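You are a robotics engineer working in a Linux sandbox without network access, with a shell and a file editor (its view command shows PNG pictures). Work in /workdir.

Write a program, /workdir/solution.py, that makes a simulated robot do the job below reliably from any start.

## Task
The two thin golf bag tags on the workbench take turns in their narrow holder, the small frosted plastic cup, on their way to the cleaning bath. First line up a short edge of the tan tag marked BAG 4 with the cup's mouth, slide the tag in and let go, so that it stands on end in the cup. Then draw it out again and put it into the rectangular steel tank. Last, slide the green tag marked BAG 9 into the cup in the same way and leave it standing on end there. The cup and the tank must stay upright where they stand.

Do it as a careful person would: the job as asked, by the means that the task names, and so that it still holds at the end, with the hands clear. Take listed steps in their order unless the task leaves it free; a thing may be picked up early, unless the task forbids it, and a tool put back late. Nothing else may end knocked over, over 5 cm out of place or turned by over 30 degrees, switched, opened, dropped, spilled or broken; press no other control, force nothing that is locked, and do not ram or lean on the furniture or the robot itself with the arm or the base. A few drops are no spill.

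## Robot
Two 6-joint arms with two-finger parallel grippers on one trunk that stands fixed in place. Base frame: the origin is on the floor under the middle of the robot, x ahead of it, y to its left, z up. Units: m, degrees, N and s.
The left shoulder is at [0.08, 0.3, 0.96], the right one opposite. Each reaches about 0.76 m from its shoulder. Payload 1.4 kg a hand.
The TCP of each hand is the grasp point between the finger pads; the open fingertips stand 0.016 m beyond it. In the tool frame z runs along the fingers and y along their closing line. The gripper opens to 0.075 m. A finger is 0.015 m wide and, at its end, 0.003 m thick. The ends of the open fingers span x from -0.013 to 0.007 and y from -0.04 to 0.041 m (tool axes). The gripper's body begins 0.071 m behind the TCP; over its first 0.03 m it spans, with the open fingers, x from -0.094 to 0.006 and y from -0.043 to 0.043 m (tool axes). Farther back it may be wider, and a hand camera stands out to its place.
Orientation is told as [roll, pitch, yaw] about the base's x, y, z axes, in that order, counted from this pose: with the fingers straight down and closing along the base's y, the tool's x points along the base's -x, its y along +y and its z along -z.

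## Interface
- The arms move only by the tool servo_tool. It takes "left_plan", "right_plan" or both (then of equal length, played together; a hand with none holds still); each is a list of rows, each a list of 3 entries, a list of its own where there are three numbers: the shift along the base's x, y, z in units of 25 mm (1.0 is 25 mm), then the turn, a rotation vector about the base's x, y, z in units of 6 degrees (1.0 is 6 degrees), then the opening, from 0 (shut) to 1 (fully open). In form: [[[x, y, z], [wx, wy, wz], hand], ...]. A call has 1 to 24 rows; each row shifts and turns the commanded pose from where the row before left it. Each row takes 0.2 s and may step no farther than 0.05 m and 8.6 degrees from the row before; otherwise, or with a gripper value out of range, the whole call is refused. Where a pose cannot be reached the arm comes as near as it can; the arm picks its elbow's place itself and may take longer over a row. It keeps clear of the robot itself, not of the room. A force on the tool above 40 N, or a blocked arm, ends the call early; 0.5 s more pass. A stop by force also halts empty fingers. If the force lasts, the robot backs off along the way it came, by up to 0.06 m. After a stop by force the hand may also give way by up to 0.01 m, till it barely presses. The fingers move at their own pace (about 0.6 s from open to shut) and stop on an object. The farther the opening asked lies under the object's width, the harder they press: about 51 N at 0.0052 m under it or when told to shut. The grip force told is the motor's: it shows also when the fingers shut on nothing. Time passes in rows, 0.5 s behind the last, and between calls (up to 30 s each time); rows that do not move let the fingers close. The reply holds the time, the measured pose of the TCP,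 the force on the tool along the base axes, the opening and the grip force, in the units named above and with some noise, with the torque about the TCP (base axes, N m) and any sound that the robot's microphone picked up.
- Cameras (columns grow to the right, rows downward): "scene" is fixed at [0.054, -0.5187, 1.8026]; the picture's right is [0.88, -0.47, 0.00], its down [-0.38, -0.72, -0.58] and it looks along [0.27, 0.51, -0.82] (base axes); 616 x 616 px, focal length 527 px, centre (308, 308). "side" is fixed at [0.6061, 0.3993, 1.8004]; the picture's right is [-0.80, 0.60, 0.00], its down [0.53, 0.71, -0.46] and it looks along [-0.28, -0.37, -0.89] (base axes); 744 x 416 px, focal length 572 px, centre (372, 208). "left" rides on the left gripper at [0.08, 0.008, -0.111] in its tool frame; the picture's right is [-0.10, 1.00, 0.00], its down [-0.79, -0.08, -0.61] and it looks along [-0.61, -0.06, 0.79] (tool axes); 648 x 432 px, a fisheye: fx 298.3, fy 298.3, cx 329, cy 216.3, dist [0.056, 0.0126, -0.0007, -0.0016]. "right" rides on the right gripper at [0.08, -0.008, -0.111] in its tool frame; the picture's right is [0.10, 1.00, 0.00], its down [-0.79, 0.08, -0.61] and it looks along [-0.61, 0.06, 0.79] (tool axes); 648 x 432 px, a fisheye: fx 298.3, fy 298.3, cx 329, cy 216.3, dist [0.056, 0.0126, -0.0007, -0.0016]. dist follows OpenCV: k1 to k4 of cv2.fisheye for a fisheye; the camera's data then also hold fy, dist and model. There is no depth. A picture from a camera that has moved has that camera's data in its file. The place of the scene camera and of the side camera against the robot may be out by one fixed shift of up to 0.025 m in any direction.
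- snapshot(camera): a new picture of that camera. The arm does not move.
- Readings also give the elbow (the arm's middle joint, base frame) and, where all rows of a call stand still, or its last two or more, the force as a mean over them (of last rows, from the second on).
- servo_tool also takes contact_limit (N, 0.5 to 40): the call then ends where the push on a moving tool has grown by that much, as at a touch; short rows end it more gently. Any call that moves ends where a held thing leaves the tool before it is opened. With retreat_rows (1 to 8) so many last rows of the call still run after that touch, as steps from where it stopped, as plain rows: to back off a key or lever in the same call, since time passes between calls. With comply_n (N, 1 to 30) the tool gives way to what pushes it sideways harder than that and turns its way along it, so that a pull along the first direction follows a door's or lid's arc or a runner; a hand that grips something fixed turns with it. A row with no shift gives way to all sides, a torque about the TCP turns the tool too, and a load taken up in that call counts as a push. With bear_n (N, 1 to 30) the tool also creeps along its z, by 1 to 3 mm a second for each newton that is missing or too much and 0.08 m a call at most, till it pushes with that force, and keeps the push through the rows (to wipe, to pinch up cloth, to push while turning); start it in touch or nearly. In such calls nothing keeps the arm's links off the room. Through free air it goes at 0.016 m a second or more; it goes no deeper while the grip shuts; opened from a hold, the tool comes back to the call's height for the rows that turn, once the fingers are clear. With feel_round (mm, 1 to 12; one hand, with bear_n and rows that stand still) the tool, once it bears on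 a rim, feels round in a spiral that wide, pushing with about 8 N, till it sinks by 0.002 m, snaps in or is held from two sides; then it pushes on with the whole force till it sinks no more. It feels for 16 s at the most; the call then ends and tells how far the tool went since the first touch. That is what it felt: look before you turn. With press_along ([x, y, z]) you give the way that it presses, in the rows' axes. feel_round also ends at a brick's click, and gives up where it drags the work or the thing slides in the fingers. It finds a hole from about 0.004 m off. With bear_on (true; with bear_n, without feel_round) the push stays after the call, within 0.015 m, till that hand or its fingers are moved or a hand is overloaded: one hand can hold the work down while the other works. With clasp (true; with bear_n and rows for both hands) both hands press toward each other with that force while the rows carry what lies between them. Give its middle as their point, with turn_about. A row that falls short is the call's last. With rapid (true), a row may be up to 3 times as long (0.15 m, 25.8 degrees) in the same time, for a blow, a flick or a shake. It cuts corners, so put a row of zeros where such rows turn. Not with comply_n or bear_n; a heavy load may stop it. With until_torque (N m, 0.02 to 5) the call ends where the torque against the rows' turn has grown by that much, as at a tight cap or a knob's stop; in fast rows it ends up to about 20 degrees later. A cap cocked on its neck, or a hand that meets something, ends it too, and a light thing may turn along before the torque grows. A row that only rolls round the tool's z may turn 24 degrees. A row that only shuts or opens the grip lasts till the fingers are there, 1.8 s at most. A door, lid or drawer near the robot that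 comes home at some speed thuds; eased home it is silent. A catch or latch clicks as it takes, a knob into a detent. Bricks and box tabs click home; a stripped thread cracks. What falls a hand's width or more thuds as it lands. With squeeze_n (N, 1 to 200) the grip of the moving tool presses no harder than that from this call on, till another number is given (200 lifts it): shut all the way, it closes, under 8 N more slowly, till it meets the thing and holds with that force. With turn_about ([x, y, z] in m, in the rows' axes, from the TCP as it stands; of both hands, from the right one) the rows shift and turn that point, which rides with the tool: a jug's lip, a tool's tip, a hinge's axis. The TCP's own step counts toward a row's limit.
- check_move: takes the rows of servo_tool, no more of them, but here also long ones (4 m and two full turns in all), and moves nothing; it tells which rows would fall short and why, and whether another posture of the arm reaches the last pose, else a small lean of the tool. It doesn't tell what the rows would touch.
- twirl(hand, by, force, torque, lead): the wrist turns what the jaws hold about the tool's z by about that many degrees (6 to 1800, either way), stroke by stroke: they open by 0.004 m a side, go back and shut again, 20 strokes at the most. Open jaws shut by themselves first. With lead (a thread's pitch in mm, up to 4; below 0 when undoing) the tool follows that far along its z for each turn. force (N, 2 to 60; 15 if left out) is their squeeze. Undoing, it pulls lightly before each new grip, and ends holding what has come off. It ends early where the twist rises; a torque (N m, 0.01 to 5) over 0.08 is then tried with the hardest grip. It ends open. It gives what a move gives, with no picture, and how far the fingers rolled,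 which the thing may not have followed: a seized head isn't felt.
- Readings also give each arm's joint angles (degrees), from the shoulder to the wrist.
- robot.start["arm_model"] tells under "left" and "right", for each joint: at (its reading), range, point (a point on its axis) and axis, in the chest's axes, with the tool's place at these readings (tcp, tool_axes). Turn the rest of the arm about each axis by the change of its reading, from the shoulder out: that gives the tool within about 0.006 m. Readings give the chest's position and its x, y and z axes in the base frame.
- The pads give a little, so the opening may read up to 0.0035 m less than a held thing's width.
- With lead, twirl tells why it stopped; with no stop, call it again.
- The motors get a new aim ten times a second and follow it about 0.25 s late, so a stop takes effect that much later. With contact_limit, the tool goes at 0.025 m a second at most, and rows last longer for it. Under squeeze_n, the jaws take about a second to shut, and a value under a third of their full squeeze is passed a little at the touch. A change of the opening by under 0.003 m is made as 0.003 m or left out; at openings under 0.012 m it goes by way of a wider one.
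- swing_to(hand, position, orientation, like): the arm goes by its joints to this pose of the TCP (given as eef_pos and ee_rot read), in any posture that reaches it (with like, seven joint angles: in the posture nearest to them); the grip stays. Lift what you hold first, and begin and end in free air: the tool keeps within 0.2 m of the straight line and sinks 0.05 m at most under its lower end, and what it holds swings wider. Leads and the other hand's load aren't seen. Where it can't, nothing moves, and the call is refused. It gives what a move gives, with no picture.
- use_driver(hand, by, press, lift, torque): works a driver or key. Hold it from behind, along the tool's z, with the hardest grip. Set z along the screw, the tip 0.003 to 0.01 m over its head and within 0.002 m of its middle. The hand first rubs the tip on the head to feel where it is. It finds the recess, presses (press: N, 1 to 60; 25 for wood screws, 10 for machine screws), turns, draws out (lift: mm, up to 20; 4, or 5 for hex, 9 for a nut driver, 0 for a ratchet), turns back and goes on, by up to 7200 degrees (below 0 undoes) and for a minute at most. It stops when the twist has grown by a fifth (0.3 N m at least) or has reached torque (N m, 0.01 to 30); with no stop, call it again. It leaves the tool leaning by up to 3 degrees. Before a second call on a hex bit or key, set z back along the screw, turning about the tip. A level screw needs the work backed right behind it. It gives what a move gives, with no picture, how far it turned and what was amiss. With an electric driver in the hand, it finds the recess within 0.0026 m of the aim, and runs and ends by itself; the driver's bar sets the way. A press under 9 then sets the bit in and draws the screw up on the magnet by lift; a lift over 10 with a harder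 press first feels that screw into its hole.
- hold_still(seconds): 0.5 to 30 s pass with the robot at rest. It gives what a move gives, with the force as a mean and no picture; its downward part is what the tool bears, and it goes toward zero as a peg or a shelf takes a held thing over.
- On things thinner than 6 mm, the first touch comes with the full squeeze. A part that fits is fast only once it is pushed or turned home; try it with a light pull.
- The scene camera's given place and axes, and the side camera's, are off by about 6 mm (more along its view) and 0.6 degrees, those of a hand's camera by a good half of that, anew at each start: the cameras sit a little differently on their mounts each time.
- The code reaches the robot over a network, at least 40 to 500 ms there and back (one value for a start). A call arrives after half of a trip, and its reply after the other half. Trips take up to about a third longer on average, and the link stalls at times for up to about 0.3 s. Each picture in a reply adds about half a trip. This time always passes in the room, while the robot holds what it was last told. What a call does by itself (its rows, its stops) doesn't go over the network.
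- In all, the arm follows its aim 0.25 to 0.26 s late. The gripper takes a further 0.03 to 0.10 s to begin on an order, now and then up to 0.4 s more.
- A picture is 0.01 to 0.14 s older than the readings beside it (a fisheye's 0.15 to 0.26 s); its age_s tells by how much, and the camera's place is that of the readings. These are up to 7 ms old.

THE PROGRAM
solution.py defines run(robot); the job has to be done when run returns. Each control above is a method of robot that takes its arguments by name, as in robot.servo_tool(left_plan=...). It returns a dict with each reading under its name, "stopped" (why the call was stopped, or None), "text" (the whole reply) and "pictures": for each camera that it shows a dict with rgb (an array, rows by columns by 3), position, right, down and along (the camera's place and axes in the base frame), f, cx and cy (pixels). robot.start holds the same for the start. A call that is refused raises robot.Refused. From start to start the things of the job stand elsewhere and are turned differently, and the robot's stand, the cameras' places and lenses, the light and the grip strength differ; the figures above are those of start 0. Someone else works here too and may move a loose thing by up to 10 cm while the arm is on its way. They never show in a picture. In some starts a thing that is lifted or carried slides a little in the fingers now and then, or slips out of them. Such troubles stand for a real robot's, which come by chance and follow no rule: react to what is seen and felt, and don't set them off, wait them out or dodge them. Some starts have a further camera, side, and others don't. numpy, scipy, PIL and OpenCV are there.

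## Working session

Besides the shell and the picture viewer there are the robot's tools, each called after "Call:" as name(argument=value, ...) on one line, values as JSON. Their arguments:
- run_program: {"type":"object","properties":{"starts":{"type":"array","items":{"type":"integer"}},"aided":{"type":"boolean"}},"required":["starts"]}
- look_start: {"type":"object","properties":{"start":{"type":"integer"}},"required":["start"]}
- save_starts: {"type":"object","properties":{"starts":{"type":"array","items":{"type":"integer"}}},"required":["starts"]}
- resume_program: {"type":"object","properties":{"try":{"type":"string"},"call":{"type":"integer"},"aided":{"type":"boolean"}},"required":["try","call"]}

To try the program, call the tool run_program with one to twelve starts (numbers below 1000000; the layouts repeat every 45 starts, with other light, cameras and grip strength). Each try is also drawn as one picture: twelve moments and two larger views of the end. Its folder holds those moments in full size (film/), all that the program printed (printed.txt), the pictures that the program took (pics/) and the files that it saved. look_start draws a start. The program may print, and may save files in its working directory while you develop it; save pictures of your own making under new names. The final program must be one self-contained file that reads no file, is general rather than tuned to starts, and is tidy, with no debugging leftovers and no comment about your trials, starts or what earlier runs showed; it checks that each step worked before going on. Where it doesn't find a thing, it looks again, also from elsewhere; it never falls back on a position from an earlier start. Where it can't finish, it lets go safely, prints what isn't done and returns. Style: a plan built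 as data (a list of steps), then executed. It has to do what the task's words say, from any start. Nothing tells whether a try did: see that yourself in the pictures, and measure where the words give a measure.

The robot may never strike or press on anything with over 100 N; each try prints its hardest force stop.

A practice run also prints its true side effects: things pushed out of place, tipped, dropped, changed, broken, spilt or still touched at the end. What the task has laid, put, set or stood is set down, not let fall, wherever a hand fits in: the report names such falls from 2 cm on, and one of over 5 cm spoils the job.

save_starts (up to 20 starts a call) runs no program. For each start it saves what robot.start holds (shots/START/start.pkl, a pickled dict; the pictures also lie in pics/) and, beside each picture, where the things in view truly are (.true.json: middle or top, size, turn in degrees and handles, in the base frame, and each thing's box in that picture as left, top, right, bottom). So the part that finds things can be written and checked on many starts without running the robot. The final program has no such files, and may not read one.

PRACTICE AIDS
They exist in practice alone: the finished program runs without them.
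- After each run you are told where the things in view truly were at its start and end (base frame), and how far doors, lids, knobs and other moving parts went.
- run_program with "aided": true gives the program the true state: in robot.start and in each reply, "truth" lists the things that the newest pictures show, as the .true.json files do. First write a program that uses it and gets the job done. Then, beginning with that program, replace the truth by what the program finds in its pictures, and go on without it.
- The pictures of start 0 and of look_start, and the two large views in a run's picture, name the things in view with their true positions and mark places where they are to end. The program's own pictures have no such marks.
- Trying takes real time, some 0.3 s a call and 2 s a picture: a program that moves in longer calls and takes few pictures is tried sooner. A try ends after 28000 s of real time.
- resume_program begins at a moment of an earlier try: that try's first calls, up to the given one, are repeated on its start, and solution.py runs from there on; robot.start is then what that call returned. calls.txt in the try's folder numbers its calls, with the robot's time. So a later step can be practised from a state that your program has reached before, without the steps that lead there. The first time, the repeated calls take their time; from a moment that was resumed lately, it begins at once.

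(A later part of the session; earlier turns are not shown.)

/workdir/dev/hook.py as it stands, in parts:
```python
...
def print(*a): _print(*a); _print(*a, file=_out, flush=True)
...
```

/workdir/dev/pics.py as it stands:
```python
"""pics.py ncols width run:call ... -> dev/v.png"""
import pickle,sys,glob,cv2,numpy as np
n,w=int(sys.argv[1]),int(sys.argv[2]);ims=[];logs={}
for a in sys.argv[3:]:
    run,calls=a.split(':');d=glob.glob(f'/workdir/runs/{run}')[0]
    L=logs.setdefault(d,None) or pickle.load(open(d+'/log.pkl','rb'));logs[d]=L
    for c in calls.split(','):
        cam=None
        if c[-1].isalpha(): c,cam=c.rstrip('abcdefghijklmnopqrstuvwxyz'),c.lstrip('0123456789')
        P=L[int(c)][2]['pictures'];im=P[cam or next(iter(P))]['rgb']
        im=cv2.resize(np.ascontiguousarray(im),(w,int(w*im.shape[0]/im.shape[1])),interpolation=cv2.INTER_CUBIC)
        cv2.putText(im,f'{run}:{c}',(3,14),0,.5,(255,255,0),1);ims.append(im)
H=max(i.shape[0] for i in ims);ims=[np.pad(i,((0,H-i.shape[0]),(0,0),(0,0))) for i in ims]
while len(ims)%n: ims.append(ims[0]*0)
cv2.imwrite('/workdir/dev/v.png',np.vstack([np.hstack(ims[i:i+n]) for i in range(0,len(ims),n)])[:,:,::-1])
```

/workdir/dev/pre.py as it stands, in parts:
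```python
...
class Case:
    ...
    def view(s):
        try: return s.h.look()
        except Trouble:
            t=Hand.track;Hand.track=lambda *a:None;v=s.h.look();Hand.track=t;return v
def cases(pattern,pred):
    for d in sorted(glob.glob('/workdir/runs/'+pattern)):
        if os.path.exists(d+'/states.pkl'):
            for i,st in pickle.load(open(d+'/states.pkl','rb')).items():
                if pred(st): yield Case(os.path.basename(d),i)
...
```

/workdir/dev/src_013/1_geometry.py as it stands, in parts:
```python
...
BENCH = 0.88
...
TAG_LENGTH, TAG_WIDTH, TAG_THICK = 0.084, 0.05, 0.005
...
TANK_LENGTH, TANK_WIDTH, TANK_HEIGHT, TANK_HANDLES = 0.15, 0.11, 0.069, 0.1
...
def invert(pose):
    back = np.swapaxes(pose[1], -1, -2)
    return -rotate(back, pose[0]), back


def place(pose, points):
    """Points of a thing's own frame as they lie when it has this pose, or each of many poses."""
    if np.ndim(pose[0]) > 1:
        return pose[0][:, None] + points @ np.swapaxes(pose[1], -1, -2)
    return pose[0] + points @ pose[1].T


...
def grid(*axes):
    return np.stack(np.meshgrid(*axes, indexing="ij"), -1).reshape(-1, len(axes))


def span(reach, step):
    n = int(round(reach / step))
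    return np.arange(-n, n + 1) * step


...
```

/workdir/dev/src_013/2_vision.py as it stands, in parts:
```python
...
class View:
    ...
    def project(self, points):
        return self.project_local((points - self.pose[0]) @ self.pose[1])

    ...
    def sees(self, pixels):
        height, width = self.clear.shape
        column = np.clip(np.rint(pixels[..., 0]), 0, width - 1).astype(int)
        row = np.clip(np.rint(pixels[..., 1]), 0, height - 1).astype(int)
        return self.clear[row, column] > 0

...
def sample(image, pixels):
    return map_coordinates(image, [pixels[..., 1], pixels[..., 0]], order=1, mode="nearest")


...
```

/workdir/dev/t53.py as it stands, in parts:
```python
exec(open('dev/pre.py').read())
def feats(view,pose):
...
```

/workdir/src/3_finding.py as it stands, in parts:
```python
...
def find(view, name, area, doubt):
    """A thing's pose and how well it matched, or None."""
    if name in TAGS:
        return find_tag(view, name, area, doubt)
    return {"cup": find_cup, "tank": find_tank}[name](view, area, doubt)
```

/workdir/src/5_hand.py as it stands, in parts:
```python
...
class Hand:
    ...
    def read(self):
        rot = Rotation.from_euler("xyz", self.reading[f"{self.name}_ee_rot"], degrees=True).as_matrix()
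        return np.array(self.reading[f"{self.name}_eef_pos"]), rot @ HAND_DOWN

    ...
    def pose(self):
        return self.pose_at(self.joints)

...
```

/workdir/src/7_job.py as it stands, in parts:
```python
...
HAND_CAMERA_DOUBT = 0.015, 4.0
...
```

Call:
run_program(starts=[55,65,85,44,26,43,41,36])

```text
start 55: the program ran to its end; ended at 262 s after 157 calls; force stops 0; side effects: none; picture: runs/014_start55/film.png
truly, at the start (base frame, m): bag tag middle [0.494, -0.12, 0.882], turned 88.0 degrees; dosing cup top [0.599, -0.01, 0.884], turned -20.0 degrees; ultrasonic pot top [0.452, 0.134, 0.884], turned -12.0 degrees; bag tag middle [0.476, -0.323, 0.882], turned -53.0 degrees; lift-out tank of the ultrasonic bath middle [0.452, 0.134, 0.93], turned -12.0 degrees; red ball marker middle [0.57, -0.339, 0.882], turned 90.0 degrees; trolley battery middle [0.62, 0.355, 0.955], turned -90.0 degrees; wooden shoe brush middle [0.62, 0.15, 0.899], turned -90.0 degrees; trolley battery middle [0.62, 0.525, 0.955], turned -90.0 degrees; power switch of the air compressor middle [0.503, 0.31, 0.525], turned to -7.0 degrees (shut -7.0, open 7.0); clear dosing cup middle [0.599, -0.01, 0.925], turned -20.0 degrees; blow button of the air compressor middle [0.665, -0.515, 0.932], slid to -0.0 (shut 0.0, open 0.003); screw of the shaft vise middle [0.34, -0.72, 0.961], turned to 0.0 degrees (shut 0.0, open 2880.0); start button of the shoe dryer middle [0.543, 0.668, 0.915], slid to -0.0 (shut 0.0, open 0.003)
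truly, at the end (base frame, m): bag tag middle [0.454, 0.152, 0.905], turned 163.0 degrees; dosing cup top [0.598, -0.008, 0.884], turned -20.0 degrees; ultrasonic pot top [0.452, 0.134, 0.884], turned -12.0 degrees; bag tag middle [0.597, -0.01, 0.926], turned -157.0 degrees; screw of the shaft vise middle [0.34, -0.72, 0.961], turned to 0.0 degrees (shut 0.0, open 2880.0); jaw of the shaft vise middle [0.469, -0.72, 0.944], slid to 0.0 (shut 0.0, open 0.048); start button of the shoe dryer middle [0.543, 0.668, 0.915], slid to -0.0 (shut 0.0, open 0.003)
truly, parts that move: power switch of the air compressor turns from -7 (shut) to 7 (open) degrees: -7 at the start, -7 to -7 on the way, -7 at the end; blow button of the air compressor slides from 0 (shut) to 3 (open) mm: -0 at the start, -0 to -0 on the way, -0 at the end; screw of the shaft vise turns from 0 (shut) to 2880 (open) degrees: 0 at the start, 0 to 0 on the way, 0 at the end; start button of the shoe dryer slides from 0 (shut) to 3 (open) mm: -0 at the start, -0 to -0 on the way, -0 at the end; green tees drawer of the parts cabinet slides from 0 (shut) to 110 (open) mm: 0 at the start, 0 to 0 on the way, 0 at the end; yellow tees drawer of the parts cabinet slides from 0 (shut) to 110 (open) mm: 0 at the start, 0 to 0 on the way, 0 at the end; orange tees drawer of the parts cabinet slides from 0 (shut) to 110 (open) mm: 0 at the start, 0 to 0 on the way, 0 at the end; power switch of the battery charger turns from -7 (shut) to 7 (open) degrees: -7 at the start, -7 to -7 on the way, -7 at the end
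pick up the tan tag
stand the tan tag in the cup
draw the tan tag out of the cup
put the tan tag into the tank
pick up the green tag
stand the green tag in the cup
  trouble: the right arm stopped: stopped in row 5 (right hand): the held thing left the tool; the commanded pose is now the measured one
  stock green bench at call 108
pick up the green tag
stand the green tag in the cup
Done.
calls 157 cpu 63

start 65: the program ran to its end; ended at 342 s after 197 calls; force stops 0; side effects: none; picture: runs/014_start65/film.png
truly, at the start (base frame, m): bag tag middle [0.426, -0.007, 0.882], turned 85.0 degrees; dosing cup top [0.599, -0.001, 0.884], turned 84.0 degrees; ultrasonic pot top [0.469, 0.153, 0.884], turned 48.0 degrees; bag tag middle [0.586, -0.123, 0.882], turned 15.0 degrees; lift-out tank of the ultrasonic bath middle [0.469, 0.153, 0.93], turned 48.0 degrees; red ball marker middle [0.57, -0.288, 0.882], turned 90.0 degrees; trolley battery middle [0.62, 0.355, 0.955], turned -90.0 degrees; wooden shoe brush middle [0.62, 0.15, 0.899], turned -90.0 degrees; trolley battery middle [0.62, 0.525, 0.955], turned -90.0 degrees; power switch of the air compressor middle [0.503, 0.31, 0.525], turned to -7.0 degrees (shut -7.0, open 7.0); clear dosing cup middle [0.599, -0.001, 0.925], turned 84.0 degrees; blow button of the air compressor middle [0.665, -0.515, 0.932], slid to -0.0 (shut 0.0, open 0.003); screw of the shaft vise middle [0.34, -0.72, 0.961], turned to 0.0 degrees (shut 0.0, open 2880.0); start button of the shoe dryer middle [0.543, 0.668, 0.915], slid to -0.0 (shut 0.0, open 0.003)
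truly, at the end (base frame, m): bag tag middle [0.471, 0.122, 0.905], turned -134.0 degrees; dosing cup top [0.597, 0.001, 0.884], turned 84.0 degrees; ultrasonic pot top [0.469, 0.153, 0.884], turned 48.0 degrees; bag tag middle [0.596, -0.001, 0.926], turned 31.0 degrees; screw of the shaft vise middle [0.34, -0.72, 0.961], turned to 0.0 degrees (shut 0.0, open 2880.0); jaw of the shaft vise middle [0.469, -0.72, 0.944], slid to 0.0 (shut 0.0, open 0.048); start button of the shoe dryer middle [0.543, 0.668, 0.915], slid to -0.0 (shut 0.0, open 0.003)
truly, parts that move: power switch of the air compressor turns from -7 (shut) to 7 (open) degrees: -7 at the start, -7 to -7 on the way, -7 at the end; blow button of the air compressor slides from 0 (shut) to 3 (open) mm: -0 at the start, -0 to -0 on the way, -0 at the end; screw of the shaft vise turns from 0 (shut) to 2880 (open) degrees: 0 at the start, 0 to 0 on the way, 0 at the end; start button of the shoe dryer slides from 0 (shut) to 3 (open) mm: -0 at the start, -0 to -0 on the way, -0 at the end; green tees drawer of the parts cabinet slides from 0 (shut) to 110 (open) mm: 0 at the start, 0 to 0 on the way, 0 at the end; yellow tees drawer of the parts cabinet slides from 0 (shut) to 110 (open) mm: 0 at the start, 0 to 0 on the way, 0 at the end; orange tees drawer of the parts cabinet slides from 0 (shut) to 110 (open) mm: 0 at the start, 0 to 0 on the way, 0 at the end; jaw of the shaft vise slides from 0 (shut) to 48 (open) mm: 0 at the start, 0 to 0 on the way, 0 at the end
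pick up the tan tag
stand the tan tag in the cup
draw the tan tag out of the cup
put the tan tag into the tank
pick up the green tag
stand the green tag in the cup
Done.
calls 197 cpu 74

start 85: the program ran to its end; ended at 380 s after 222 calls; force stops 0; side effects: none; picture: runs/014_start85/film.png
truly, at the start (base frame, m): bag tag middle [0.436, -0.249, 0.882], turned -75.0 degrees; dosing cup top [0.477, -0.033, 0.884], turned 28.0 degrees; ultrasonic pot top [0.499, 0.109, 0.884], turned 9.0 degrees; bag tag middle [0.583, -0.089, 0.882], turned -17.0 degrees; red ball marker middle [0.57, -0.274, 0.882], turned 90.0 degrees; lift-out tank of the ultrasonic bath middle [0.499, 0.109, 0.93], turned 9.0 degrees; clear dosing cup middle [0.477, -0.033, 0.925], turned 28.0 degrees; trolley battery middle [0.62, 0.355, 0.955], turned -90.0 degrees; wooden shoe brush middle [0.62, 0.15, 0.899], turned -90.0 degrees; trolley battery middle [0.62, 0.525, 0.955], turned -90.0 degrees; power switch of the air compressor middle [0.503, 0.31, 0.525], turned to -7.0 degrees (shut -7.0, open 7.0); blow button of the air compressor middle [0.665, -0.515, 0.932], slid to -0.0 (shut 0.0, open 0.003); screw of the shaft vise middle [0.34, -0.72, 0.961], turned to 0.0 degrees (shut 0.0, open 2880.0); start button of the shoe dryer middle [0.543, 0.668, 0.915], slid to -0.0 (shut 0.0, open 0.003)
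truly, at the end (base frame, m): bag tag middle [0.478, 0.09, 0.905], turned -173.0 degrees; dosing cup top [0.476, -0.033, 0.884], turned 28.0 degrees; ultrasonic pot top [0.499, 0.109, 0.884], turned 9.0 degrees; bag tag middle [0.473, -0.034, 0.926], turned -149.0 degrees; screw of the shaft vise middle [0.34, -0.72, 0.961], turned to 0.0 degrees (shut 0.0, open 2880.0); jaw of the shaft vise middle [0.469, -0.72, 0.944], slid to 0.0 (shut 0.0, open 0.048)
truly, parts that move: power switch of the air compressor turns from -7 (shut) to 7 (open) degrees: -7 at the start, -7 to -7 on the way, -7 at the end; blow button of the air compressor slides from 0 (shut) to 3 (open) mm: -0 at the start, -0 to -0 on the way, -0 at the end; screw of the shaft vise turns from 0 (shut) to 2880 (open) degrees: 0 at the start, 0 to 0 on the way, 0 at the end; start button of the shoe dryer slides from 0 (shut) to 3 (open) mm: -0 at the start, -0 to -0 on the way, -0 at the end; jaw of the shaft vise slides from 0 (shut) to 48 (open) mm: 0 at the start, 0 to 0 on the way, 0 at the end; power switch of the battery charger turns from -7 (shut) to 7 (open) degrees: -7 at the start, -7 to -7 on the way, -7 at the end
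pick up the tan tag
  trouble: the tan tag is not seen under the hand
  stock tan bench at call 14
pick up the tan tag
stand the tan tag in the cup
draw the tan tag out of the cup
put the tan tag into the tank
pick up the green tag
  trouble: the right arm stopped: stopped in row 5 (right hand): the held thing left the tool; the commanded pose is now the measured one
  stock green bench at call 161
pick up the green tag
  trouble: the right arm stopped: stopped in row 5 (right hand): the held thing left the tool; the commanded pose is now the measured one
  stock green bench at call 181
pick up the green tag
stand the green tag in the cup
Done.
calls 222 cpu 82

start 44: the program ran to its end; ended at 311 s after 181 calls; force stops 0; side effects: none; picture: runs/014_start44/film.png
truly, at the start (base frame, m): bag tag middle [0.38, -0.037, 0.882], turned 110.0 degrees; dosing cup top [0.402, 0.086, 0.884], turned 90.0 degrees; ultrasonic pot top [0.404, 0.244, 0.884], turned 100.0 degrees; bag tag middle [0.521, -0.029, 0.882], turned -50.0 degrees; screw of the shaft vise middle [0.29, -0.47, 0.961], turned to 0.0 degrees (shut 0.0, open 2880.0); lift-out tank of the ultrasonic bath middle [0.404, 0.244, 0.93], turned 100.0 degrees; jaw of the shaft vise middle [0.419, -0.47, 0.944], slid to 0.0 (shut 0.0, open 0.048); clear dosing cup middle [0.402, 0.086, 0.925], turned 90.0 degrees; wooden shoe brush middle [0.57, 0.4, 0.899], turned -90.0 degrees; trolley battery middle [0.57, 0.605, 0.955], turned -90.0 degrees; blow button of the air compressor middle [0.615, -0.265, 0.932], slid to -0.0 (shut 0.0, open 0.003); red ball marker middle [0.52, -0.156, 0.882], turned 90.0 degrees; polishing cloth middle [0.702, 0.168, 0.883], its own corners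 [[0.603, 0.271, 0.884], [0.597, 0.074, 0.883], [0.796, 0.068, 0.883], [0.802, 0.265, 0.884]], 100% lying open
truly, at the end (base frame, m): bag tag middle [0.405, 0.218, 0.905], turned -92.0 degrees; dosing cup top [0.402, 0.086, 0.884], turned 90.0 degrees; ultrasonic pot top [0.404, 0.244, 0.884], turned 100.0 degrees; bag tag middle [0.4, 0.086, 0.926], turned -13.0 degrees; screw of the shaft vise middle [0.29, -0.47, 0.961], turned to 0.0 degrees (shut 0.0, open 2880.0); jaw of the shaft vise middle [0.419, -0.47, 0.944], slid to 0.0 (shut 0.0, open 0.048); lift-out tank of the ultrasonic bath middle [0.404, 0.244, 0.93], turned 100.0 degrees; trolley battery middle [0.57, 0.605, 0.955], turned -90.0 degrees
truly, parts that move: screw of the shaft vise turns from 0 (shut) to 2880 (open) degrees: 0 at the start, 0 to 0 on the way, 0 at the end; jaw of the shaft vise slides from 0 (shut) to 48 (open) mm: 0 at the start, 0 to 0 on the way, 0 at the end; blow button of the air compressor slides from 0 (shut) to 3 (open) mm: -0 at the start, -0 to -0 on the way, -0 at the end
pick up the tan tag
stand the tan tag in the cup
draw the tan tag out of the cup
put the tan tag into the tank
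pick up the green tag
stand the green tag in the cup
Done.
calls 181 cpu 69

start 26: the program ran to its end; ended at 525 s after 305 calls; force stops 0; side effects: none; picture: runs/014_start26/film.png
truly, at the start (base frame, m): bag tag middle [0.507, -0.2, 0.882], turned 178.0 degrees; dosing cup top [0.479, -0.115, 0.884], turned -121.0 degrees; ultrasonic pot top [0.437, 0.155, 0.884], turned 6.0 degrees; bag tag middle [0.554, -0.323, 0.882], turned -142.0 degrees; lift-out tank of the ultrasonic bath middle [0.437, 0.155, 0.93], turned 6.0 degrees; clear dosing cup middle [0.479, -0.115, 0.925], turned -121.0 degrees; red ball marker middle [0.57, -0.42, 0.882], turned 90.0 degrees; trolley battery middle [0.62, 0.355, 0.955], turned -90.0 degrees; wooden shoe brush middle [0.62, 0.15, 0.899], turned -90.0 degrees; trolley battery middle [0.62, 0.525, 0.955], turned -90.0 degrees; power switch of the air compressor middle [0.503, 0.31, 0.525], turned to -7.0 degrees (shut -7.0, open 7.0); blow button of the air compressor middle [0.665, -0.515, 0.932], slid to -0.0 (shut 0.0, open 0.003); screw of the shaft vise middle [0.34, -0.72, 0.961], turned to 0.0 degrees (shut 0.0, open 2880.0); start button of the shoe dryer middle [0.543, 0.668, 0.915], slid to -0.0 (shut 0.0, open 0.003)
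truly, at the end (base frame, m): bag tag middle [0.421, 0.165, 0.905], turned -11.0 degrees; dosing cup top [0.48, -0.116, 0.884], turned -121.0 degrees; ultrasonic pot top [0.437, 0.155, 0.884], turned 6.0 degrees; bag tag middle [0.554, -0.323, 0.882], turned -142.0 degrees; screw of the shaft vise middle [0.34, -0.72, 0.961], turned to 0.0 degrees (shut 0.0, open 2880.0); jaw of the shaft vise middle [0.469, -0.72, 0.944], slid to 0.0 (shut 0.0, open 0.048)
truly, parts that move: power switch of the air compressor turns from -7 (shut) to 7 (open) degrees: -7 at the start, -7 to -7 on the way, -7 at the end; blow button of the air compressor slides from 0 (shut) to 3 (open) mm: -0 at the start, -0 to -0 on the way, -0 at the end; screw of the shaft vise turns from 0 (shut) to 2880 (open) degrees: 0 at the start, 0 to 0 on the way, 0 at the end; start button of the shoe dryer slides from 0 (shut) to 3 (open) mm: -0 at the start, -0 to -0 on the way, -0 at the end; jaw of the shaft vise slides from 0 (shut) to 48 (open) mm: 0 at the start, 0 to 0 on the way, 0 at the end
k
  trouble: the tan tag is not seen in the tank
  stock tan bench at call 150
pick up the tan tag
  trouble: there is no way to pinch the tan tag
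  stock tan bench at call 157
pick up the tan tag
  trouble: there is no way to pinch the tan tag
  stock tan bench at call 164
pick up the tan tag
  trouble: there is no way to pinch the tan tag
  stock tan bench at call 171
pick up the tan tag
  trouble: there is no way to pinch the tan tag
  stock tan bench at call 178
pick up the tan tag
  trouble: there is no way to pinch the tan tag
  stock tan bench at call 185
pick up the tan tag
  trouble: there is no way to pinch the tan tag
  stock tan bench at call 192
pick up the tan tag
  trouble: there is no way to pinch the tan tag
  stock tan bench at call 199
pick up the tan tag
  trouble: there is no way to pinch the tan tag
  stock tan bench at call 206
pick up the tan tag
  trouble: there is no way to pinch the tan tag
  stock tan bench at call 213
pick up the tan tag
  trouble: there is no way to pinch the tan tag
  stock tan bench at call 220
pick up the tan tag
  trouble: there is no way to pinch the tan tag
  stock tan bench at call 227
pick up the tan tag
  trouble: there is no way to pinch the tan tag
  stock tan bench at call 234
pick up the tan tag
  trouble: there is no way to pinch the tan tag
  stock tan bench at call 241
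pick up the tan tag
  trouble: there is no way to pinch the tan tag
  stock tan bench at call 248
pick up the tan tag
  trouble: there is no way to pinch the tan tag
  stock tan bench at call 255
pick up the tan tag
  trouble: there is no way to pinch the tan tag
  stock tan bench at call 262
pick up the tan tag
  trouble: there is no way to pinch the tan tag
  stock tan bench at call 269
pick up the tan tag
  trouble: there is no way to pinch the tan tag
  stock tan bench at call 276
pick up the tan tag
  trouble: there is no way to pinch the tan tag
  stock tan bench at call 283
pick up the tan tag
  trouble: there is no way to pinch the tan tag
  stock tan bench at call 290
pick up the tan tag
  trouble: there is no way to pinch the tan tag
  stock tan bench at call 297
pick up the tan tag
  trouble: there is no way to pinch the tan tag
  stock tan bench at call 304
pick up the tan tag
  trouble: there is no way to pinch the tan tag
Not done: pick up the tan tag; stand the tan tag in the cup; draw the tan tag out of the cup; put the tan tag into the tank; pick up the green tag; stand the green tag in the cup
calls 305 cpu 164

start 43: the program ran to its end; ended at 344 s after 196 calls; force stops 0; side effects: none; picture: runs/014_start43/film.png
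truly, at the start (base frame, m): bag tag middle [0.446, -0.152, 0.882], turned -131.0 degrees; dosing cup top [0.565, -0.09, 0.884], turned -13.0 degrees; ultrasonic pot top [0.424, 0.075, 0.884], turned 37.0 degrees; bag tag middle [0.569, -0.171, 0.882], turned -176.0 degrees; lift-out tank of the ultrasonic bath middle [0.424, 0.075, 0.93], turned 37.0 degrees; red ball marker middle [0.57, -0.32, 0.882], turned 90.0 degrees; trolley battery middle [0.62, 0.355, 0.955], turned -90.0 degrees; clear dosing cup middle [0.565, -0.09, 0.925], turned -13.0 degrees; wooden shoe brush middle [0.62, 0.15, 0.899], turned -90.0 degrees; trolley battery middle [0.62, 0.525, 0.955], turned -90.0 degrees; power switch of the air compressor middle [0.503, 0.31, 0.525], turned to -7.0 degrees (shut -7.0, open 7.0); blow button of the air compressor middle [0.665, -0.515, 0.932], slid to -0.0 (shut 0.0, open 0.003); screw of the shaft vise middle [0.34, -0.72, 0.961], turned to 0.0 degrees (shut 0.0, open 2880.0); start button of the shoe dryer middle [0.543, 0.668, 0.915], slid to -0.0 (shut 0.0, open 0.003)
truly, at the end (base frame, m): bag tag middle [0.411, 0.083, 0.905], turned 23.0 degrees; dosing cup top [0.563, -0.091, 0.884], turned -13.0 degrees; ultrasonic pot top [0.424, 0.075, 0.884], turned 37.0 degrees; bag tag middle [0.558, -0.094, 0.926], turned -153.0 degrees; screw of the shaft vise middle [0.34, -0.72, 0.961], turned to 0.0 degrees (shut 0.0, open 2880.0); jaw of the shaft vise middle [0.469, -0.72, 0.944], slid to 0.0 (shut 0.0, open 0.048); start button of the shoe dryer middle [0.543, 0.668, 0.915], slid to -0.0 (shut 0.0, open 0.003)
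truly, parts that move: power switch of the air compressor turns from -7 (shut) to 7 (open) degrees: -7 at the start, -7 to -7 on the way, -7 at the end; blow button of the air compressor slides from 0 (shut) to 3 (open) mm: -0 at the start, -0 to -0 on the way, -0 at the end; screw of the shaft vise turns from 0 (shut) to 2880 (open) degrees: 0 at the start, 0 to 0 on the way, 0 at the end; start button of the shoe dryer slides from 0 (shut) to 3 (open) mm: -0 at the start, -0 to -0 on the way, -0 at the end; orange tees drawer of the parts cabinet slides from 0 (shut) to 110 (open) mm: 0 at the start, 0 to 0 on the way, 0 at the end; green tees drawer of the parts cabinet slides from 0 (shut) to 110 (open) mm: 0 at the start, 0 to 0 on the way, 0 at the end; black tees drawer of the parts cabinet slides from 0 (shut) to 110 (open) mm: 0 at the start, 0 to 0 on the way, 0 at the end; yellow tees drawer of the parts cabinet slides from 0 (shut) to 110 (open) mm: 0 at the start, 0 to 0 on the way, 0 at the end
pick up the tan tag
stand the tan tag in the cup
draw the tan tag out of the cup
put the tan tag into the tank
  trouble: the right arm can't reach far enough
  stock tan faces at call 93
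put the tan tag into the tank
  trouble: the right arm can't reach far enough
  stock tan faces at call 98
put the tan tag into the tank
  trouble: the right arm can't reach far enough
  stock tan faces at call 103
put the tan tag into the tank
  trouble: the right arm can't reach far enough
  stock tan faces at call 108
put the tan tag into the tank
pick up the green tag
  trouble: the green tag is not seen under the hand
  stock green bench at call 137
pick up the green tag
stand the green tag in the cup
Done.
calls 196 cpu 97

start 41: the program ran to its end; ended at 294 s after 156 calls; force stops 0; side effects: none; picture: runs/014_start41/film.png
truly, at the start (base frame, m): bag tag middle [0.422, 0.141, 0.882], turned -5.0 degrees; dosing cup top [0.491, 0.219, 0.884], turned 94.0 degrees; ultrasonic pot top [0.35, 0.273, 0.884], turned 78.0 degrees; bag tag middle [0.423, -0.018, 0.882], turned -29.0 degrees; screw of the shaft vise middle [0.29, -0.47, 0.961], turned to 0.0 degrees (shut 0.0, open 2880.0); lift-out tank of the ultrasonic bath middle [0.35, 0.273, 0.93], turned 78.0 degrees; jaw of the shaft vise middle [0.419, -0.47, 0.944], slid to 0.0 (shut 0.0, open 0.048); clear dosing cup middle [0.491, 0.219, 0.925], turned 94.0 degrees; wooden shoe brush middle [0.57, 0.4, 0.899], turned -90.0 degrees; trolley battery middle [0.57, 0.605, 0.955], turned -90.0 degrees; blow button of the air compressor middle [0.615, -0.265, 0.932], slid to -0.0 (shut 0.0, open 0.003); polishing cloth middle [0.702, 0.168, 0.883], its own corners [[0.603, 0.271, 0.884], [0.597, 0.074, 0.883], [0.796, 0.068, 0.883], [0.802, 0.265, 0.884]], 100% lying open
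truly, at the end (base frame, m): bag tag middle [0.346, 0.252, 0.905], turned -89.0 degrees; dosing cup top [0.492, 0.218, 0.884], turned 95.0 degrees; ultrasonic pot top [0.35, 0.273, 0.884], turned 78.0 degrees; bag tag middle [0.491, 0.219, 0.926], turned 47.0 degrees; screw of the shaft vise middle [0.29, -0.47, 0.961], turned to 0.0 degrees (shut 0.0, open 2880.0); jaw of the shaft vise middle [0.419, -0.47, 0.944], slid to 0.0 (shut 0.0, open 0.048); lift-out tank of the ultrasonic bath middle [0.35, 0.273, 0.93], turned 78.0 degrees; trolley battery middle [0.57, 0.605, 0.955], turned -90.0 degrees
truly, parts that move: screw of the shaft vise turns from 0 (shut) to 2880 (open) degrees: 0 at the start, 0 to 0 on the way, 0 at the end; jaw of the shaft vise slides from 0 (shut) to 48 (open) mm: 0 at the start, 0 to 0 on the way, 0 at the end; blow button of the air compressor slides from 0 (shut) to 3 (open) mm: -0 at the start, -0 to -0 on the way, -0 at the end; green tees drawer of the parts cabinet slides from 0 (shut) to 110 (open) mm: 0 at the start, 0 to 0 on the way, 0 at the end; orange tees drawer of the parts cabinet slides from 0 (shut) to 110 (open) mm: 0 at the start, 0 to 0 on the way, 0 at the end; black tees drawer of the parts cabinet slides from 0 (shut) to 110 (open) mm: 0 at the start, 0 to 0 on the way, 0 at the end; power switch of the shoe buffer turns from -7 (shut) to 7 (open) degrees: -7 at the start, -7 to -7 on the way, -7 at the end
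pick up the tan tag
stand the tan tag in the cup
draw the tan tag out of the cup
put the tan tag into the tank
pick up the green tag
stand the green tag in the cup
Done.
calls 156 cpu 64

start 36: the program ran to its end; ended at 282 s after 165 calls; force stops 0; side effects: none; picture: runs/014_start36/film.png
truly, at the start (base frame, m): bag tag middle [0.384, -0.274, 0.882], turned 35.0 degrees; dosing cup top [0.537, -0.29, 0.884], turned 158.0 degrees; ultrasonic pot top [0.445, -0.041, 0.884], turned -37.0 degrees; bag tag middle [0.511, -0.403, 0.882], turned -69.0 degrees; screw of the shaft vise middle [0.29, -0.62, 0.961], turned to 0.0 degrees (shut 0.0, open 2880.0); jaw of the shaft vise middle [0.419, -0.62, 0.944], slid to 0.0 (shut 0.0, open 0.048); wooden shoe brush middle [0.57, 0.25, 0.899], turned -90.0 degrees; trolley battery middle [0.57, 0.455, 0.955], turned -90.0 degrees; red ball marker middle [0.52, -0.515, 0.882], turned 90.0 degrees; clear dosing cup middle [0.537, -0.29, 0.925], turned 158.0 degrees; lift-out tank of the ultrasonic bath middle [0.445, -0.041, 0.93], turned -37.0 degrees; blow button of the air compressor middle [0.615, -0.415, 0.932], slid to -0.0 (shut 0.0, open 0.003); trolley battery middle [0.57, 0.625, 0.955], turned -90.0 degrees
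truly, at the end (base frame, m): bag tag middle [0.427, -0.028, 0.905], turned 128.0 degrees; dosing cup top [0.535, -0.291, 0.884], turned 157.0 degrees; ultrasonic pot top [0.445, -0.041, 0.884], turned -37.0 degrees; bag tag middle [0.533, -0.291, 0.926], turned 179.0 degrees; screw of the shaft vise middle [0.29, -0.62, 0.961], turned to 0.0 degrees (shut 0.0, open 2880.0); jaw of the shaft vise middle [0.419, -0.62, 0.944], slid to 0.0 (shut 0.0, open 0.048); trolley battery middle [0.57, 0.455, 0.955], turned -90.0 degrees; red ball marker middle [0.52, -0.515, 0.882], turned 90.0 degrees; trolley battery middle [0.57, 0.625, 0.955], turned -90.0 degrees; start button of the shoe dryer middle [0.493, 0.768, 0.915], slid to -0.0 (shut 0.0, open 0.003)
truly, parts that move: screw of the shaft vise turns from 0 (shut) to 2880 (open) degrees: 0 at the start, 0 to 0 on the way, 0 at the end; jaw of the shaft vise slides from 0 (shut) to 48 (open) mm: 0 at the start, 0 to 0 on the way, 0 at the end; blow button of the air compressor slides from 0 (shut) to 3 (open) mm: -0 at the start, -0 to -0 on the way, -0 at the end; start button of the shoe dryer slides from 0 (shut) to 3 (open) mm: -0 at the start, -0 to -0 on the way, -0 at the end; tan tees drawer of the parts cabinet slides from 0 (shut) to 110 (open) mm: 0 at the start, 0 to 0 on the way, 0 at the end; black tees drawer of the parts cabinet slides from 0 (shut) to 110 (open) mm: 0 at the start, 0 to 0 on the way, 0 at the end
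pick up the tan tag
stand the tan tag in the cup
draw the tan tag out of the cup
put the tan tag into the tank
pick up the green tag
stand the green tag in the cup
Done.
calls 165 cpu 62
```

```bash
cd /workdir; awk '/put the tan tag/{f=1} /pick up the green/{f=0} f' runs/014_start41/trace.txt | grep -v "fit_label\|choose look from\|survey\|grip" | cut -c1-125 | head -30; echo; awk '/put the tan tag/{f=1} /no way/{f=0} f' runs/014_start26/trace.txt | grep -v "fit_label\|choose look from\|grip" | cut -c1-125 | head -48
```

```text
put the tan tag into the tank
[87]   choose lay the tan tag flat 32 []
[88]   travel l [ 250.5  294.  1086.7] az -15 tilt 30 slack 11 miss [ 0.9 -2.3  1.7]
[91]   find tank 0.89
[91]   learn tank [350.  271.3 878.2] yaw 79 lean [ 1.7 -0.4] off [ 0.  -0.   0.5  0.  -1.5 -1.6]
[91]   choose lay the tan tag flat 31 []
[92]   travel l [ 345.4  271.9 1074.8] az -6 tilt 30 slack 22 miss [-4.5  0.3 -3.6]
[93]   move l [ 345.4  271.9 1044.8] miss [-2.1  0.4  0.5] [ 0.  0. -0.] F [3.0, -0.5, 2.2]
[94]    fit_tank 0.97
[94]   learn tank [349.5 270.  878.6] yaw 77 lean [0.8 0.4] off [ 0.   0.1  0.4  0.1 -1.6 -1.6]
[94]   choose lay the tan tag flat 32 []
[95]   move l [ 345.   270.7 1015.2] miss [-1.  -0.1 -1.4] [ 0.  -0.2 -0. ] F [4.0, -0.2, 3.5]
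[97]   move l [340.6 228.9 995.2] miss [-0.3  1.3 -0.7] [-0.1  0.2  0.3] F [-1.8, 0.5, -4.0]
[98]   move l [340.6 228.9 963.2] miss [ 0.1 -0.5  2. ] [ 0.1 -0.2  0.1] F [-1.2, 0.1, 3.6]
[99]   opening 0.014 0.014
[100]   move l [339.  244.7 964.4] miss [ 2.2 -0.3  3.1] [ 0.1 -0.6  0.4] F [2.8, -2.1, 1.0]
[101]   move l [340.3 256.8 959. ] miss [ 0.  -0.7  2.2] [-0.1 -0.5  0.3] F [2.2, -1.9, 2.0]
[102]   move l [341.3 266.5 949.3] miss [-0.2  0.2 -1.8] [-0.1  0.5  0.3] F [-0.3, -1.4, 1.6]
[103]   move l [342.7 279.9 935.8] miss [ 0.8  1.4 -0.3] [-0.   0.3  0.3] F [-0.5, -0.7, 2.2]
[104]   move l [343.5 288.1 922.3] miss [0.9 0.5 0.5] [-0.1  0.2  0.3] F [0.2, -0.8, 1.7]
[106]   travel l [ 316.1  278.1 1052. ] az -26 tilt 20 slack 14 miss [-0.4  0.2 -0.4]
[109]   find tank 0.95
[109]   learn tank [348.6 269.7 878.9] yaw 77 lean [0.6 0.8] off [ 0.   0.1  0.3  0.  -1.6 -1.6]
[109]   in tank 0.26

put the tan tag into the tank
[107]   choose lay the tan tag flat 59 []
[108]   travel r [ 395.2    2.6 1081.6] az 81 tilt 40 slack 17 miss [ 1.2 -0.1  0. ]
[110]   survey {'green': (551, -325), 'cup': (475, -118), 'tank': (430, 150)}
[111]   find tank 0.87
[111]   learn tank [435.5 155.1 883. ] yaw 4 lean [ 0.9 -0.7] off [-0.  -0.1  0.4 -0.3  0.8  1.5]
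[111]   choose lay the tan tag flat 64 []
[112]   travel r [ 435.   147.2 1084.3] az 80 tilt 50 slack -4 miss [-11.6 -14.4 -31.2]
[113]   move r [ 435.   147.2 1054.3] miss [-0.2  0.9  3.4] [ 0.4 -0.4  0. ] F [-0.5, -1.4, 0.7]
[114]    fit_tank 0.91
[114]   learn tank [432.9 157.7 884. ] yaw 5 lean [-0.1 -1.3] off [-0.  -0.   0.3 -0.2  0.9  1.6]
[114]   choose lay the tan tag flat 69 []
[115]   move r [ 432.5  149.9 1025.3] miss [-0.3  0.1 -2.9] [-0.5  0.5  0.1] F [7.0, 6.7, 1.9]
[117]   move r [ 401.8  147.5 1005.3] miss [ 0.5 -0.9 -1.1] [-0.2  0.3 -0.1] F [4.2, 4.5, 1.1]
[118]   move r [401.8 147.5 973.3] miss [-0.3  0.3  1.9] [ 0.3 -0.2  0. ] F [4.4, 6.4, 0.4]
[119]   opening 0.014 0.014
[120]   move r [416.  140.6 967.7] miss [0.8 2.  1.2] [ 0.2 -0.3  0.2] F [-5.6, -3.4, -1.9]
[121]   move r [427.9 138.6 962.4] miss [1.5 1.8 2.9] [ 0.5 -0.1 -0.2] F [-5.4, -3.8, -1.5]
[122]   move r [437.6 137.1 952.6] miss [3.2 3.7 4. ] [ 0.9 -0.7  0.2] F [0.8, 1.1, 0.8]
[124]   travel r [ 338.6  115.3 1053. ] az 31 tilt 40 slack 17 miss [ 0.9 -0.2  3.8]
[126]   survey {'green': (556, -320), 'cup': (480, -114), 'tank': (435, 154)}
[127]   find tank 0.87
[127]   learn tank [437.  158.8 882. ] yaw 7 lean [ 0.5 -0.1] off [-0.  -0.   0.3 -0.1  0.9  1.7]
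[127]   in tank 0.14
[128]   travel r [ 400.    89.6 1034.6] az 71 tilt 40 slack 17 miss [-1.4 -0.8  3.9]
[130]   survey {'green': (557, -316), 'cup': (481, -110), 'tank': (436, 158)}
[131]   find tank 0.79
[131]   learn tank [435.4 152.2 885.9] yaw 6 lean [-0.1  0.9] off [-0.   0.1  0.2 -0.1  0.9  1.8]
[131]   in tank 0.07
  trouble: the tan tag is not seen in the tank
[132]   travel r [ 340.7  110.6 1054.8] az 30 tilt 40 slack 17 miss [ 2.8 -0.6  2.7]
[134]   survey {'green': (555, -323), 'cup': (480, -117), 'tank': (435, 152)}
[135]   find tank 0.84
[135]   learn tank [436.6 158.5 881.6] yaw 7 lean [ 0.5 -0. ] off [ 0.   0.1  0.1 -0.   0.9  1.9]
[135]   in tank 0.15
[136]   travel r [ 399.7   89.3 1034.2] az 71 tilt 40 slack 17 miss [ 0.1 -1.4  2.1]
[138]   survey {'green': (557, -317), 'cup': (481, -110), 'tank': (436, 158)}
[139]   find tank 0.8
[139]   learn tank [435.9 153.  885.1] yaw 6 lean [0.  0.4] off [ 0.   0.2  0.1 -0.   0.9  1.9]
[139]   in tank 0.08
[141]   survey {}
[143]   travel r [ 200. -520. 1130.] az -55 tilt 30 slack 8 miss [4.4 1.  1.4]
[145]   survey {}
[146]   travel r [ 383.4  -46.9 1028.6] az 36 tilt 30 slack 32 miss [-0.3 -0.6  4.5]
[147]   find tan None
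[148]   travel r [ 200. -520. 1130.] az -55 tilt 30 slack 8 miss [ 3.9 -0.4  1.6]
[149]   travel l [ 397.6  192.  1043.2] az -16 tilt 20 slack 17 miss [-3.5  1.3 -2.5]
[150]   find tan 0.91
```

```bash
cd /workdir; python3 dev/pics.py 3 640 014_start26:127,131,150 014_start41:94,109 014_start55:$(grep "in tank" runs/014_start55/trace.txt | head -1 | sed 's/^\[\([0-9]*\)\].*/\1/'); grep -h "in tank" runs/01[34]*/trace.txt | awk '{printf "%s ", $NF}'
```

```text
0.49 0.78 0.28 0.75 0.14 0.07 0.15 0.08 0.42 0.26 0.80 0.37 0.76 0.30 0.27 
```

View /workdir/dev/v.png

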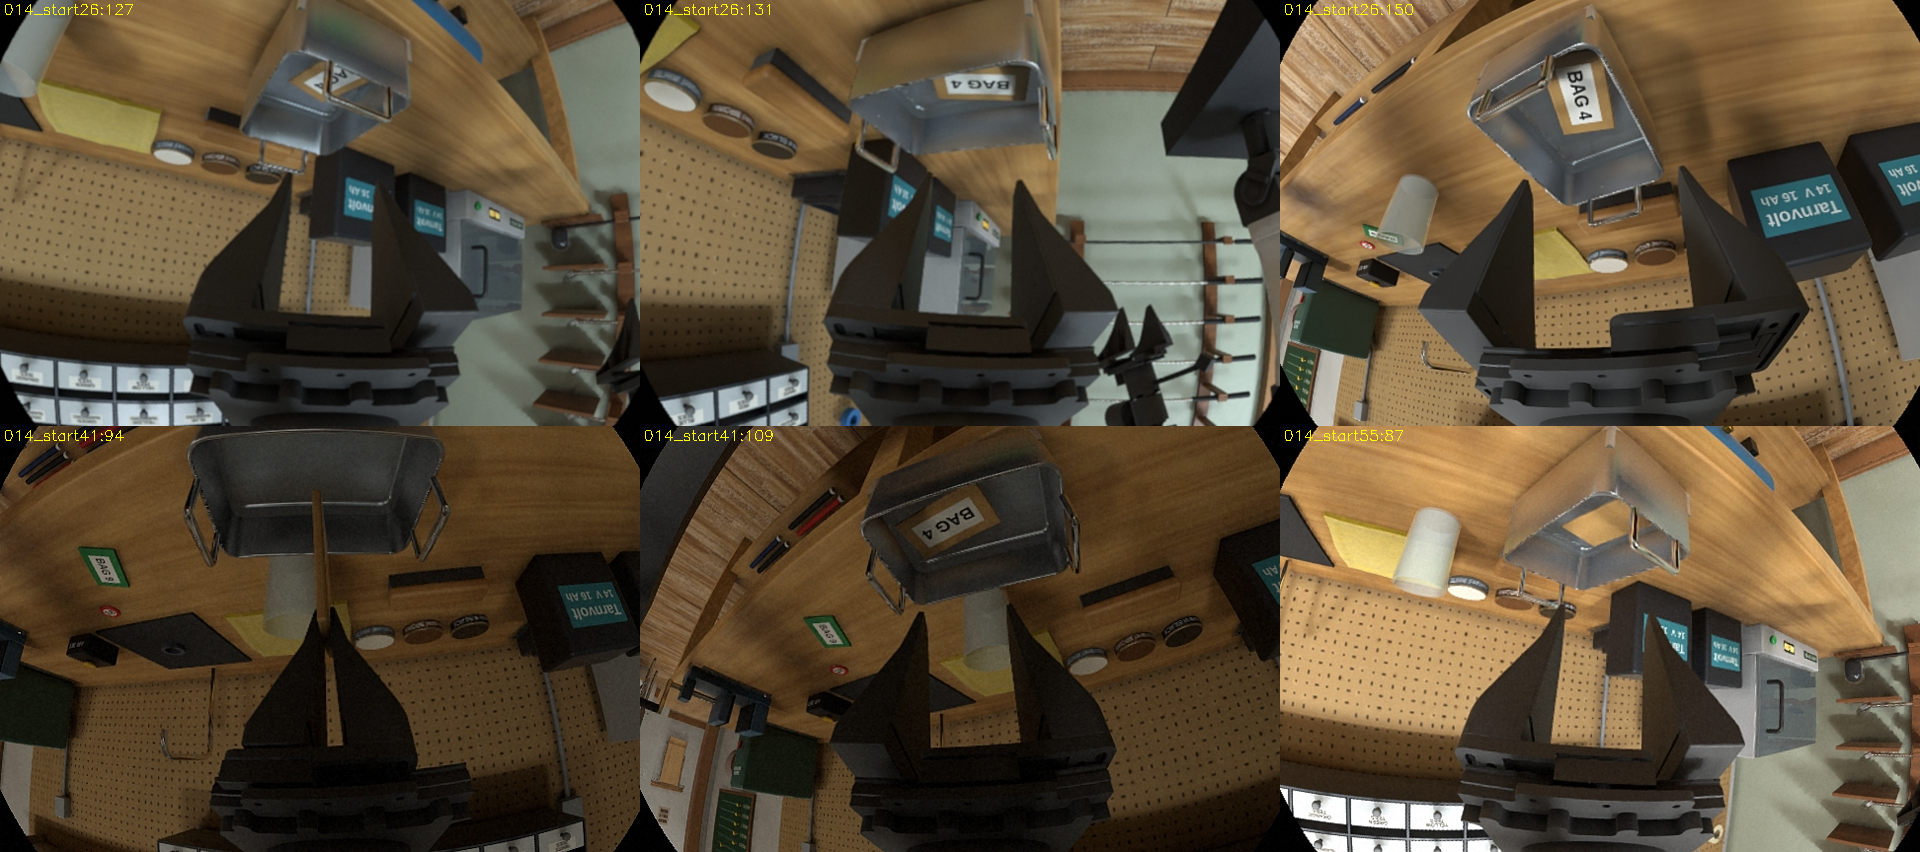

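```bash
cd /workdir; cat > dev/t54.py <<'EOF'
exec(open('dev/pre.py').read())
def share(view,tank,z,test):
    floor = grid(span(TANK_LENGTH / 2 - 0.006, 0.002), span(TANK_WIDTH / 2 - 0.006, 0.002), [z])
    eye = place(invert(tank), view.pose[0])
    mouth = floor + (eye - floor) * (TANK_HEIGHT - floor[:, 2:]) / (eye[2] - floor[:, 2:])
    pixels = view.project(place(tank, floor))
    ok=view.sees(pixels) & (abs(mouth[:, :2]) < np.array([TANK_LENGTH, TANK_WIDTH]) / 2 - 0.005).all(1)
    pixels = pixels[ok]
    r,g,b = (sample(image, pixels) for image in (view.red, view.green, view.blue))
    return np.sum(test(r,g,b)) * 0.002**2 / (TAG_LENGTH * TAG_WIDTH),ok.mean()
for c in cases('01[34]_*',lambda st: st['by'][0] in(('locate','tank'),)):
    v=c.view();f=find(v,'tank',(np.append(c.things['tank'][0][:2],BENCH),(.1,.1)),HAND_CAMERA_DOUBT)
    if not f: print(c.name,'no tank');continue
    t=f[0]
    a=[share(v,t,z,te) for z,te in((.009,lambda r,g,b:(r>70)&(r>1.1*g)&(r>1.7*b)),(.027,lambda r,g,b:(r>70)&(r>1.1*g)&(r>1.7*b)),(.027,lambda r,g,b:(r>35)&(r>1.1*g)&(r>1.5*b)),(.027,lambda r,g,b:(r>35)&(r>1.08*g)&(r>1.35*b)))]
    z=''
    if not c.tag:
        l=find(v,'tan',(t[0]+.02*Z,(.05,.05)),HAND_CAMERA_DOUBT)
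        if l: z='label %.2f z %.0f'%(l[1],1000*place(invert(t),l[0][0])[2])
    print(c.name.ljust(18),'held' if c.tag else 'IN  ',np.array([x[0] for x in a]),'vis %.2f'%a[1][1],z)
EOF
python3 dev/t54.py
```

```text
013_start16:68     held [0. 0. 0. 0.] vis 0.51 
013_start16:86     IN   [0.512 0.445 0.499 0.521] vis 0.65 
013_start33:59     held [0. 0. 0. 0.] vis 0.35 
013_start33:77     IN   [0.783 0.79  0.879 0.935] vis 0.72 
013_start40:64     held [0.01  0.015 0.031 0.05 ] vis 0.48 
013_start40:82     IN   [0.282 0.35  0.581 0.654] vis 0.68 label 1.00 z 26
013_start7:89      held [0. 0. 0. 0.] vis 0.46 
013_start7:108     IN   [0.75  0.638 0.843 0.89 ] vis 0.81 
014_start26:111    held [0. 0. 0. 0.] vis 0.33 
014_start26:127    IN   [0.152 0.122 0.249 0.322] vis 0.60 
014_start26:131    IN   [0.071 0.09  0.238 0.304] vis 0.48 label 1.00 z 21
014_start26:135    IN   [0.155 0.135 0.255 0.33 ] vis 0.60 
014_start26:139    IN   [0.063 0.089 0.25  0.311] vis 0.49 label 1.00 z 22
014_start36:87     held [0. 0. 0. 0.] vis 0.50 
014_start36:105    IN   [0.417 0.346 0.425 0.477] vis 0.68 label 0.91 z 23
014_start41:91     held [0. 0. 0. 0.] vis 0.51 
014_start41:109    IN   [0.262 0.226 0.619 0.665] vis 0.78 
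014_start43:92     held [0. 0. 0. 0.] vis 0.50 
014_start43:97     held [0.011 0.009 0.03  0.046] vis 0.54 
014_start43:102    held [0.    0.012 0.027 0.034] vis 0.36 
014_start43:107    held [0.005 0.007 0.026 0.042] vis 0.54 
014_start43:112    held [0. 0. 0. 0.] vis 0.39 
014_start43:128    IN   [0.806 0.673 0.784 0.87 ] vis 0.78 
014_start44:67     held [0. 0. 0. 0.] vis 0.48 
014_start44:85     IN   [0.369 0.39  0.578 0.648] vis 0.79 label 1.00 z 28
014_start55:71     held [0. 0. 0. 0.] vis 0.30 
014_start55:87     IN   [0.756 0.756 0.854 0.909] vis 0.51 
014_start65:101    held [0. 0. 0. 0.] vis 0.40 
014_start65:117    IN   [0.294 0.383 0.602 0.668] vis 0.63 label 1.00 z 24
014_start85:79     held [0.011 0.012 0.026 0.05 ] vis 0.48 
014_start85:97     IN   [0.264 0.343 0.589 0.69 ] vis 0.66 
```

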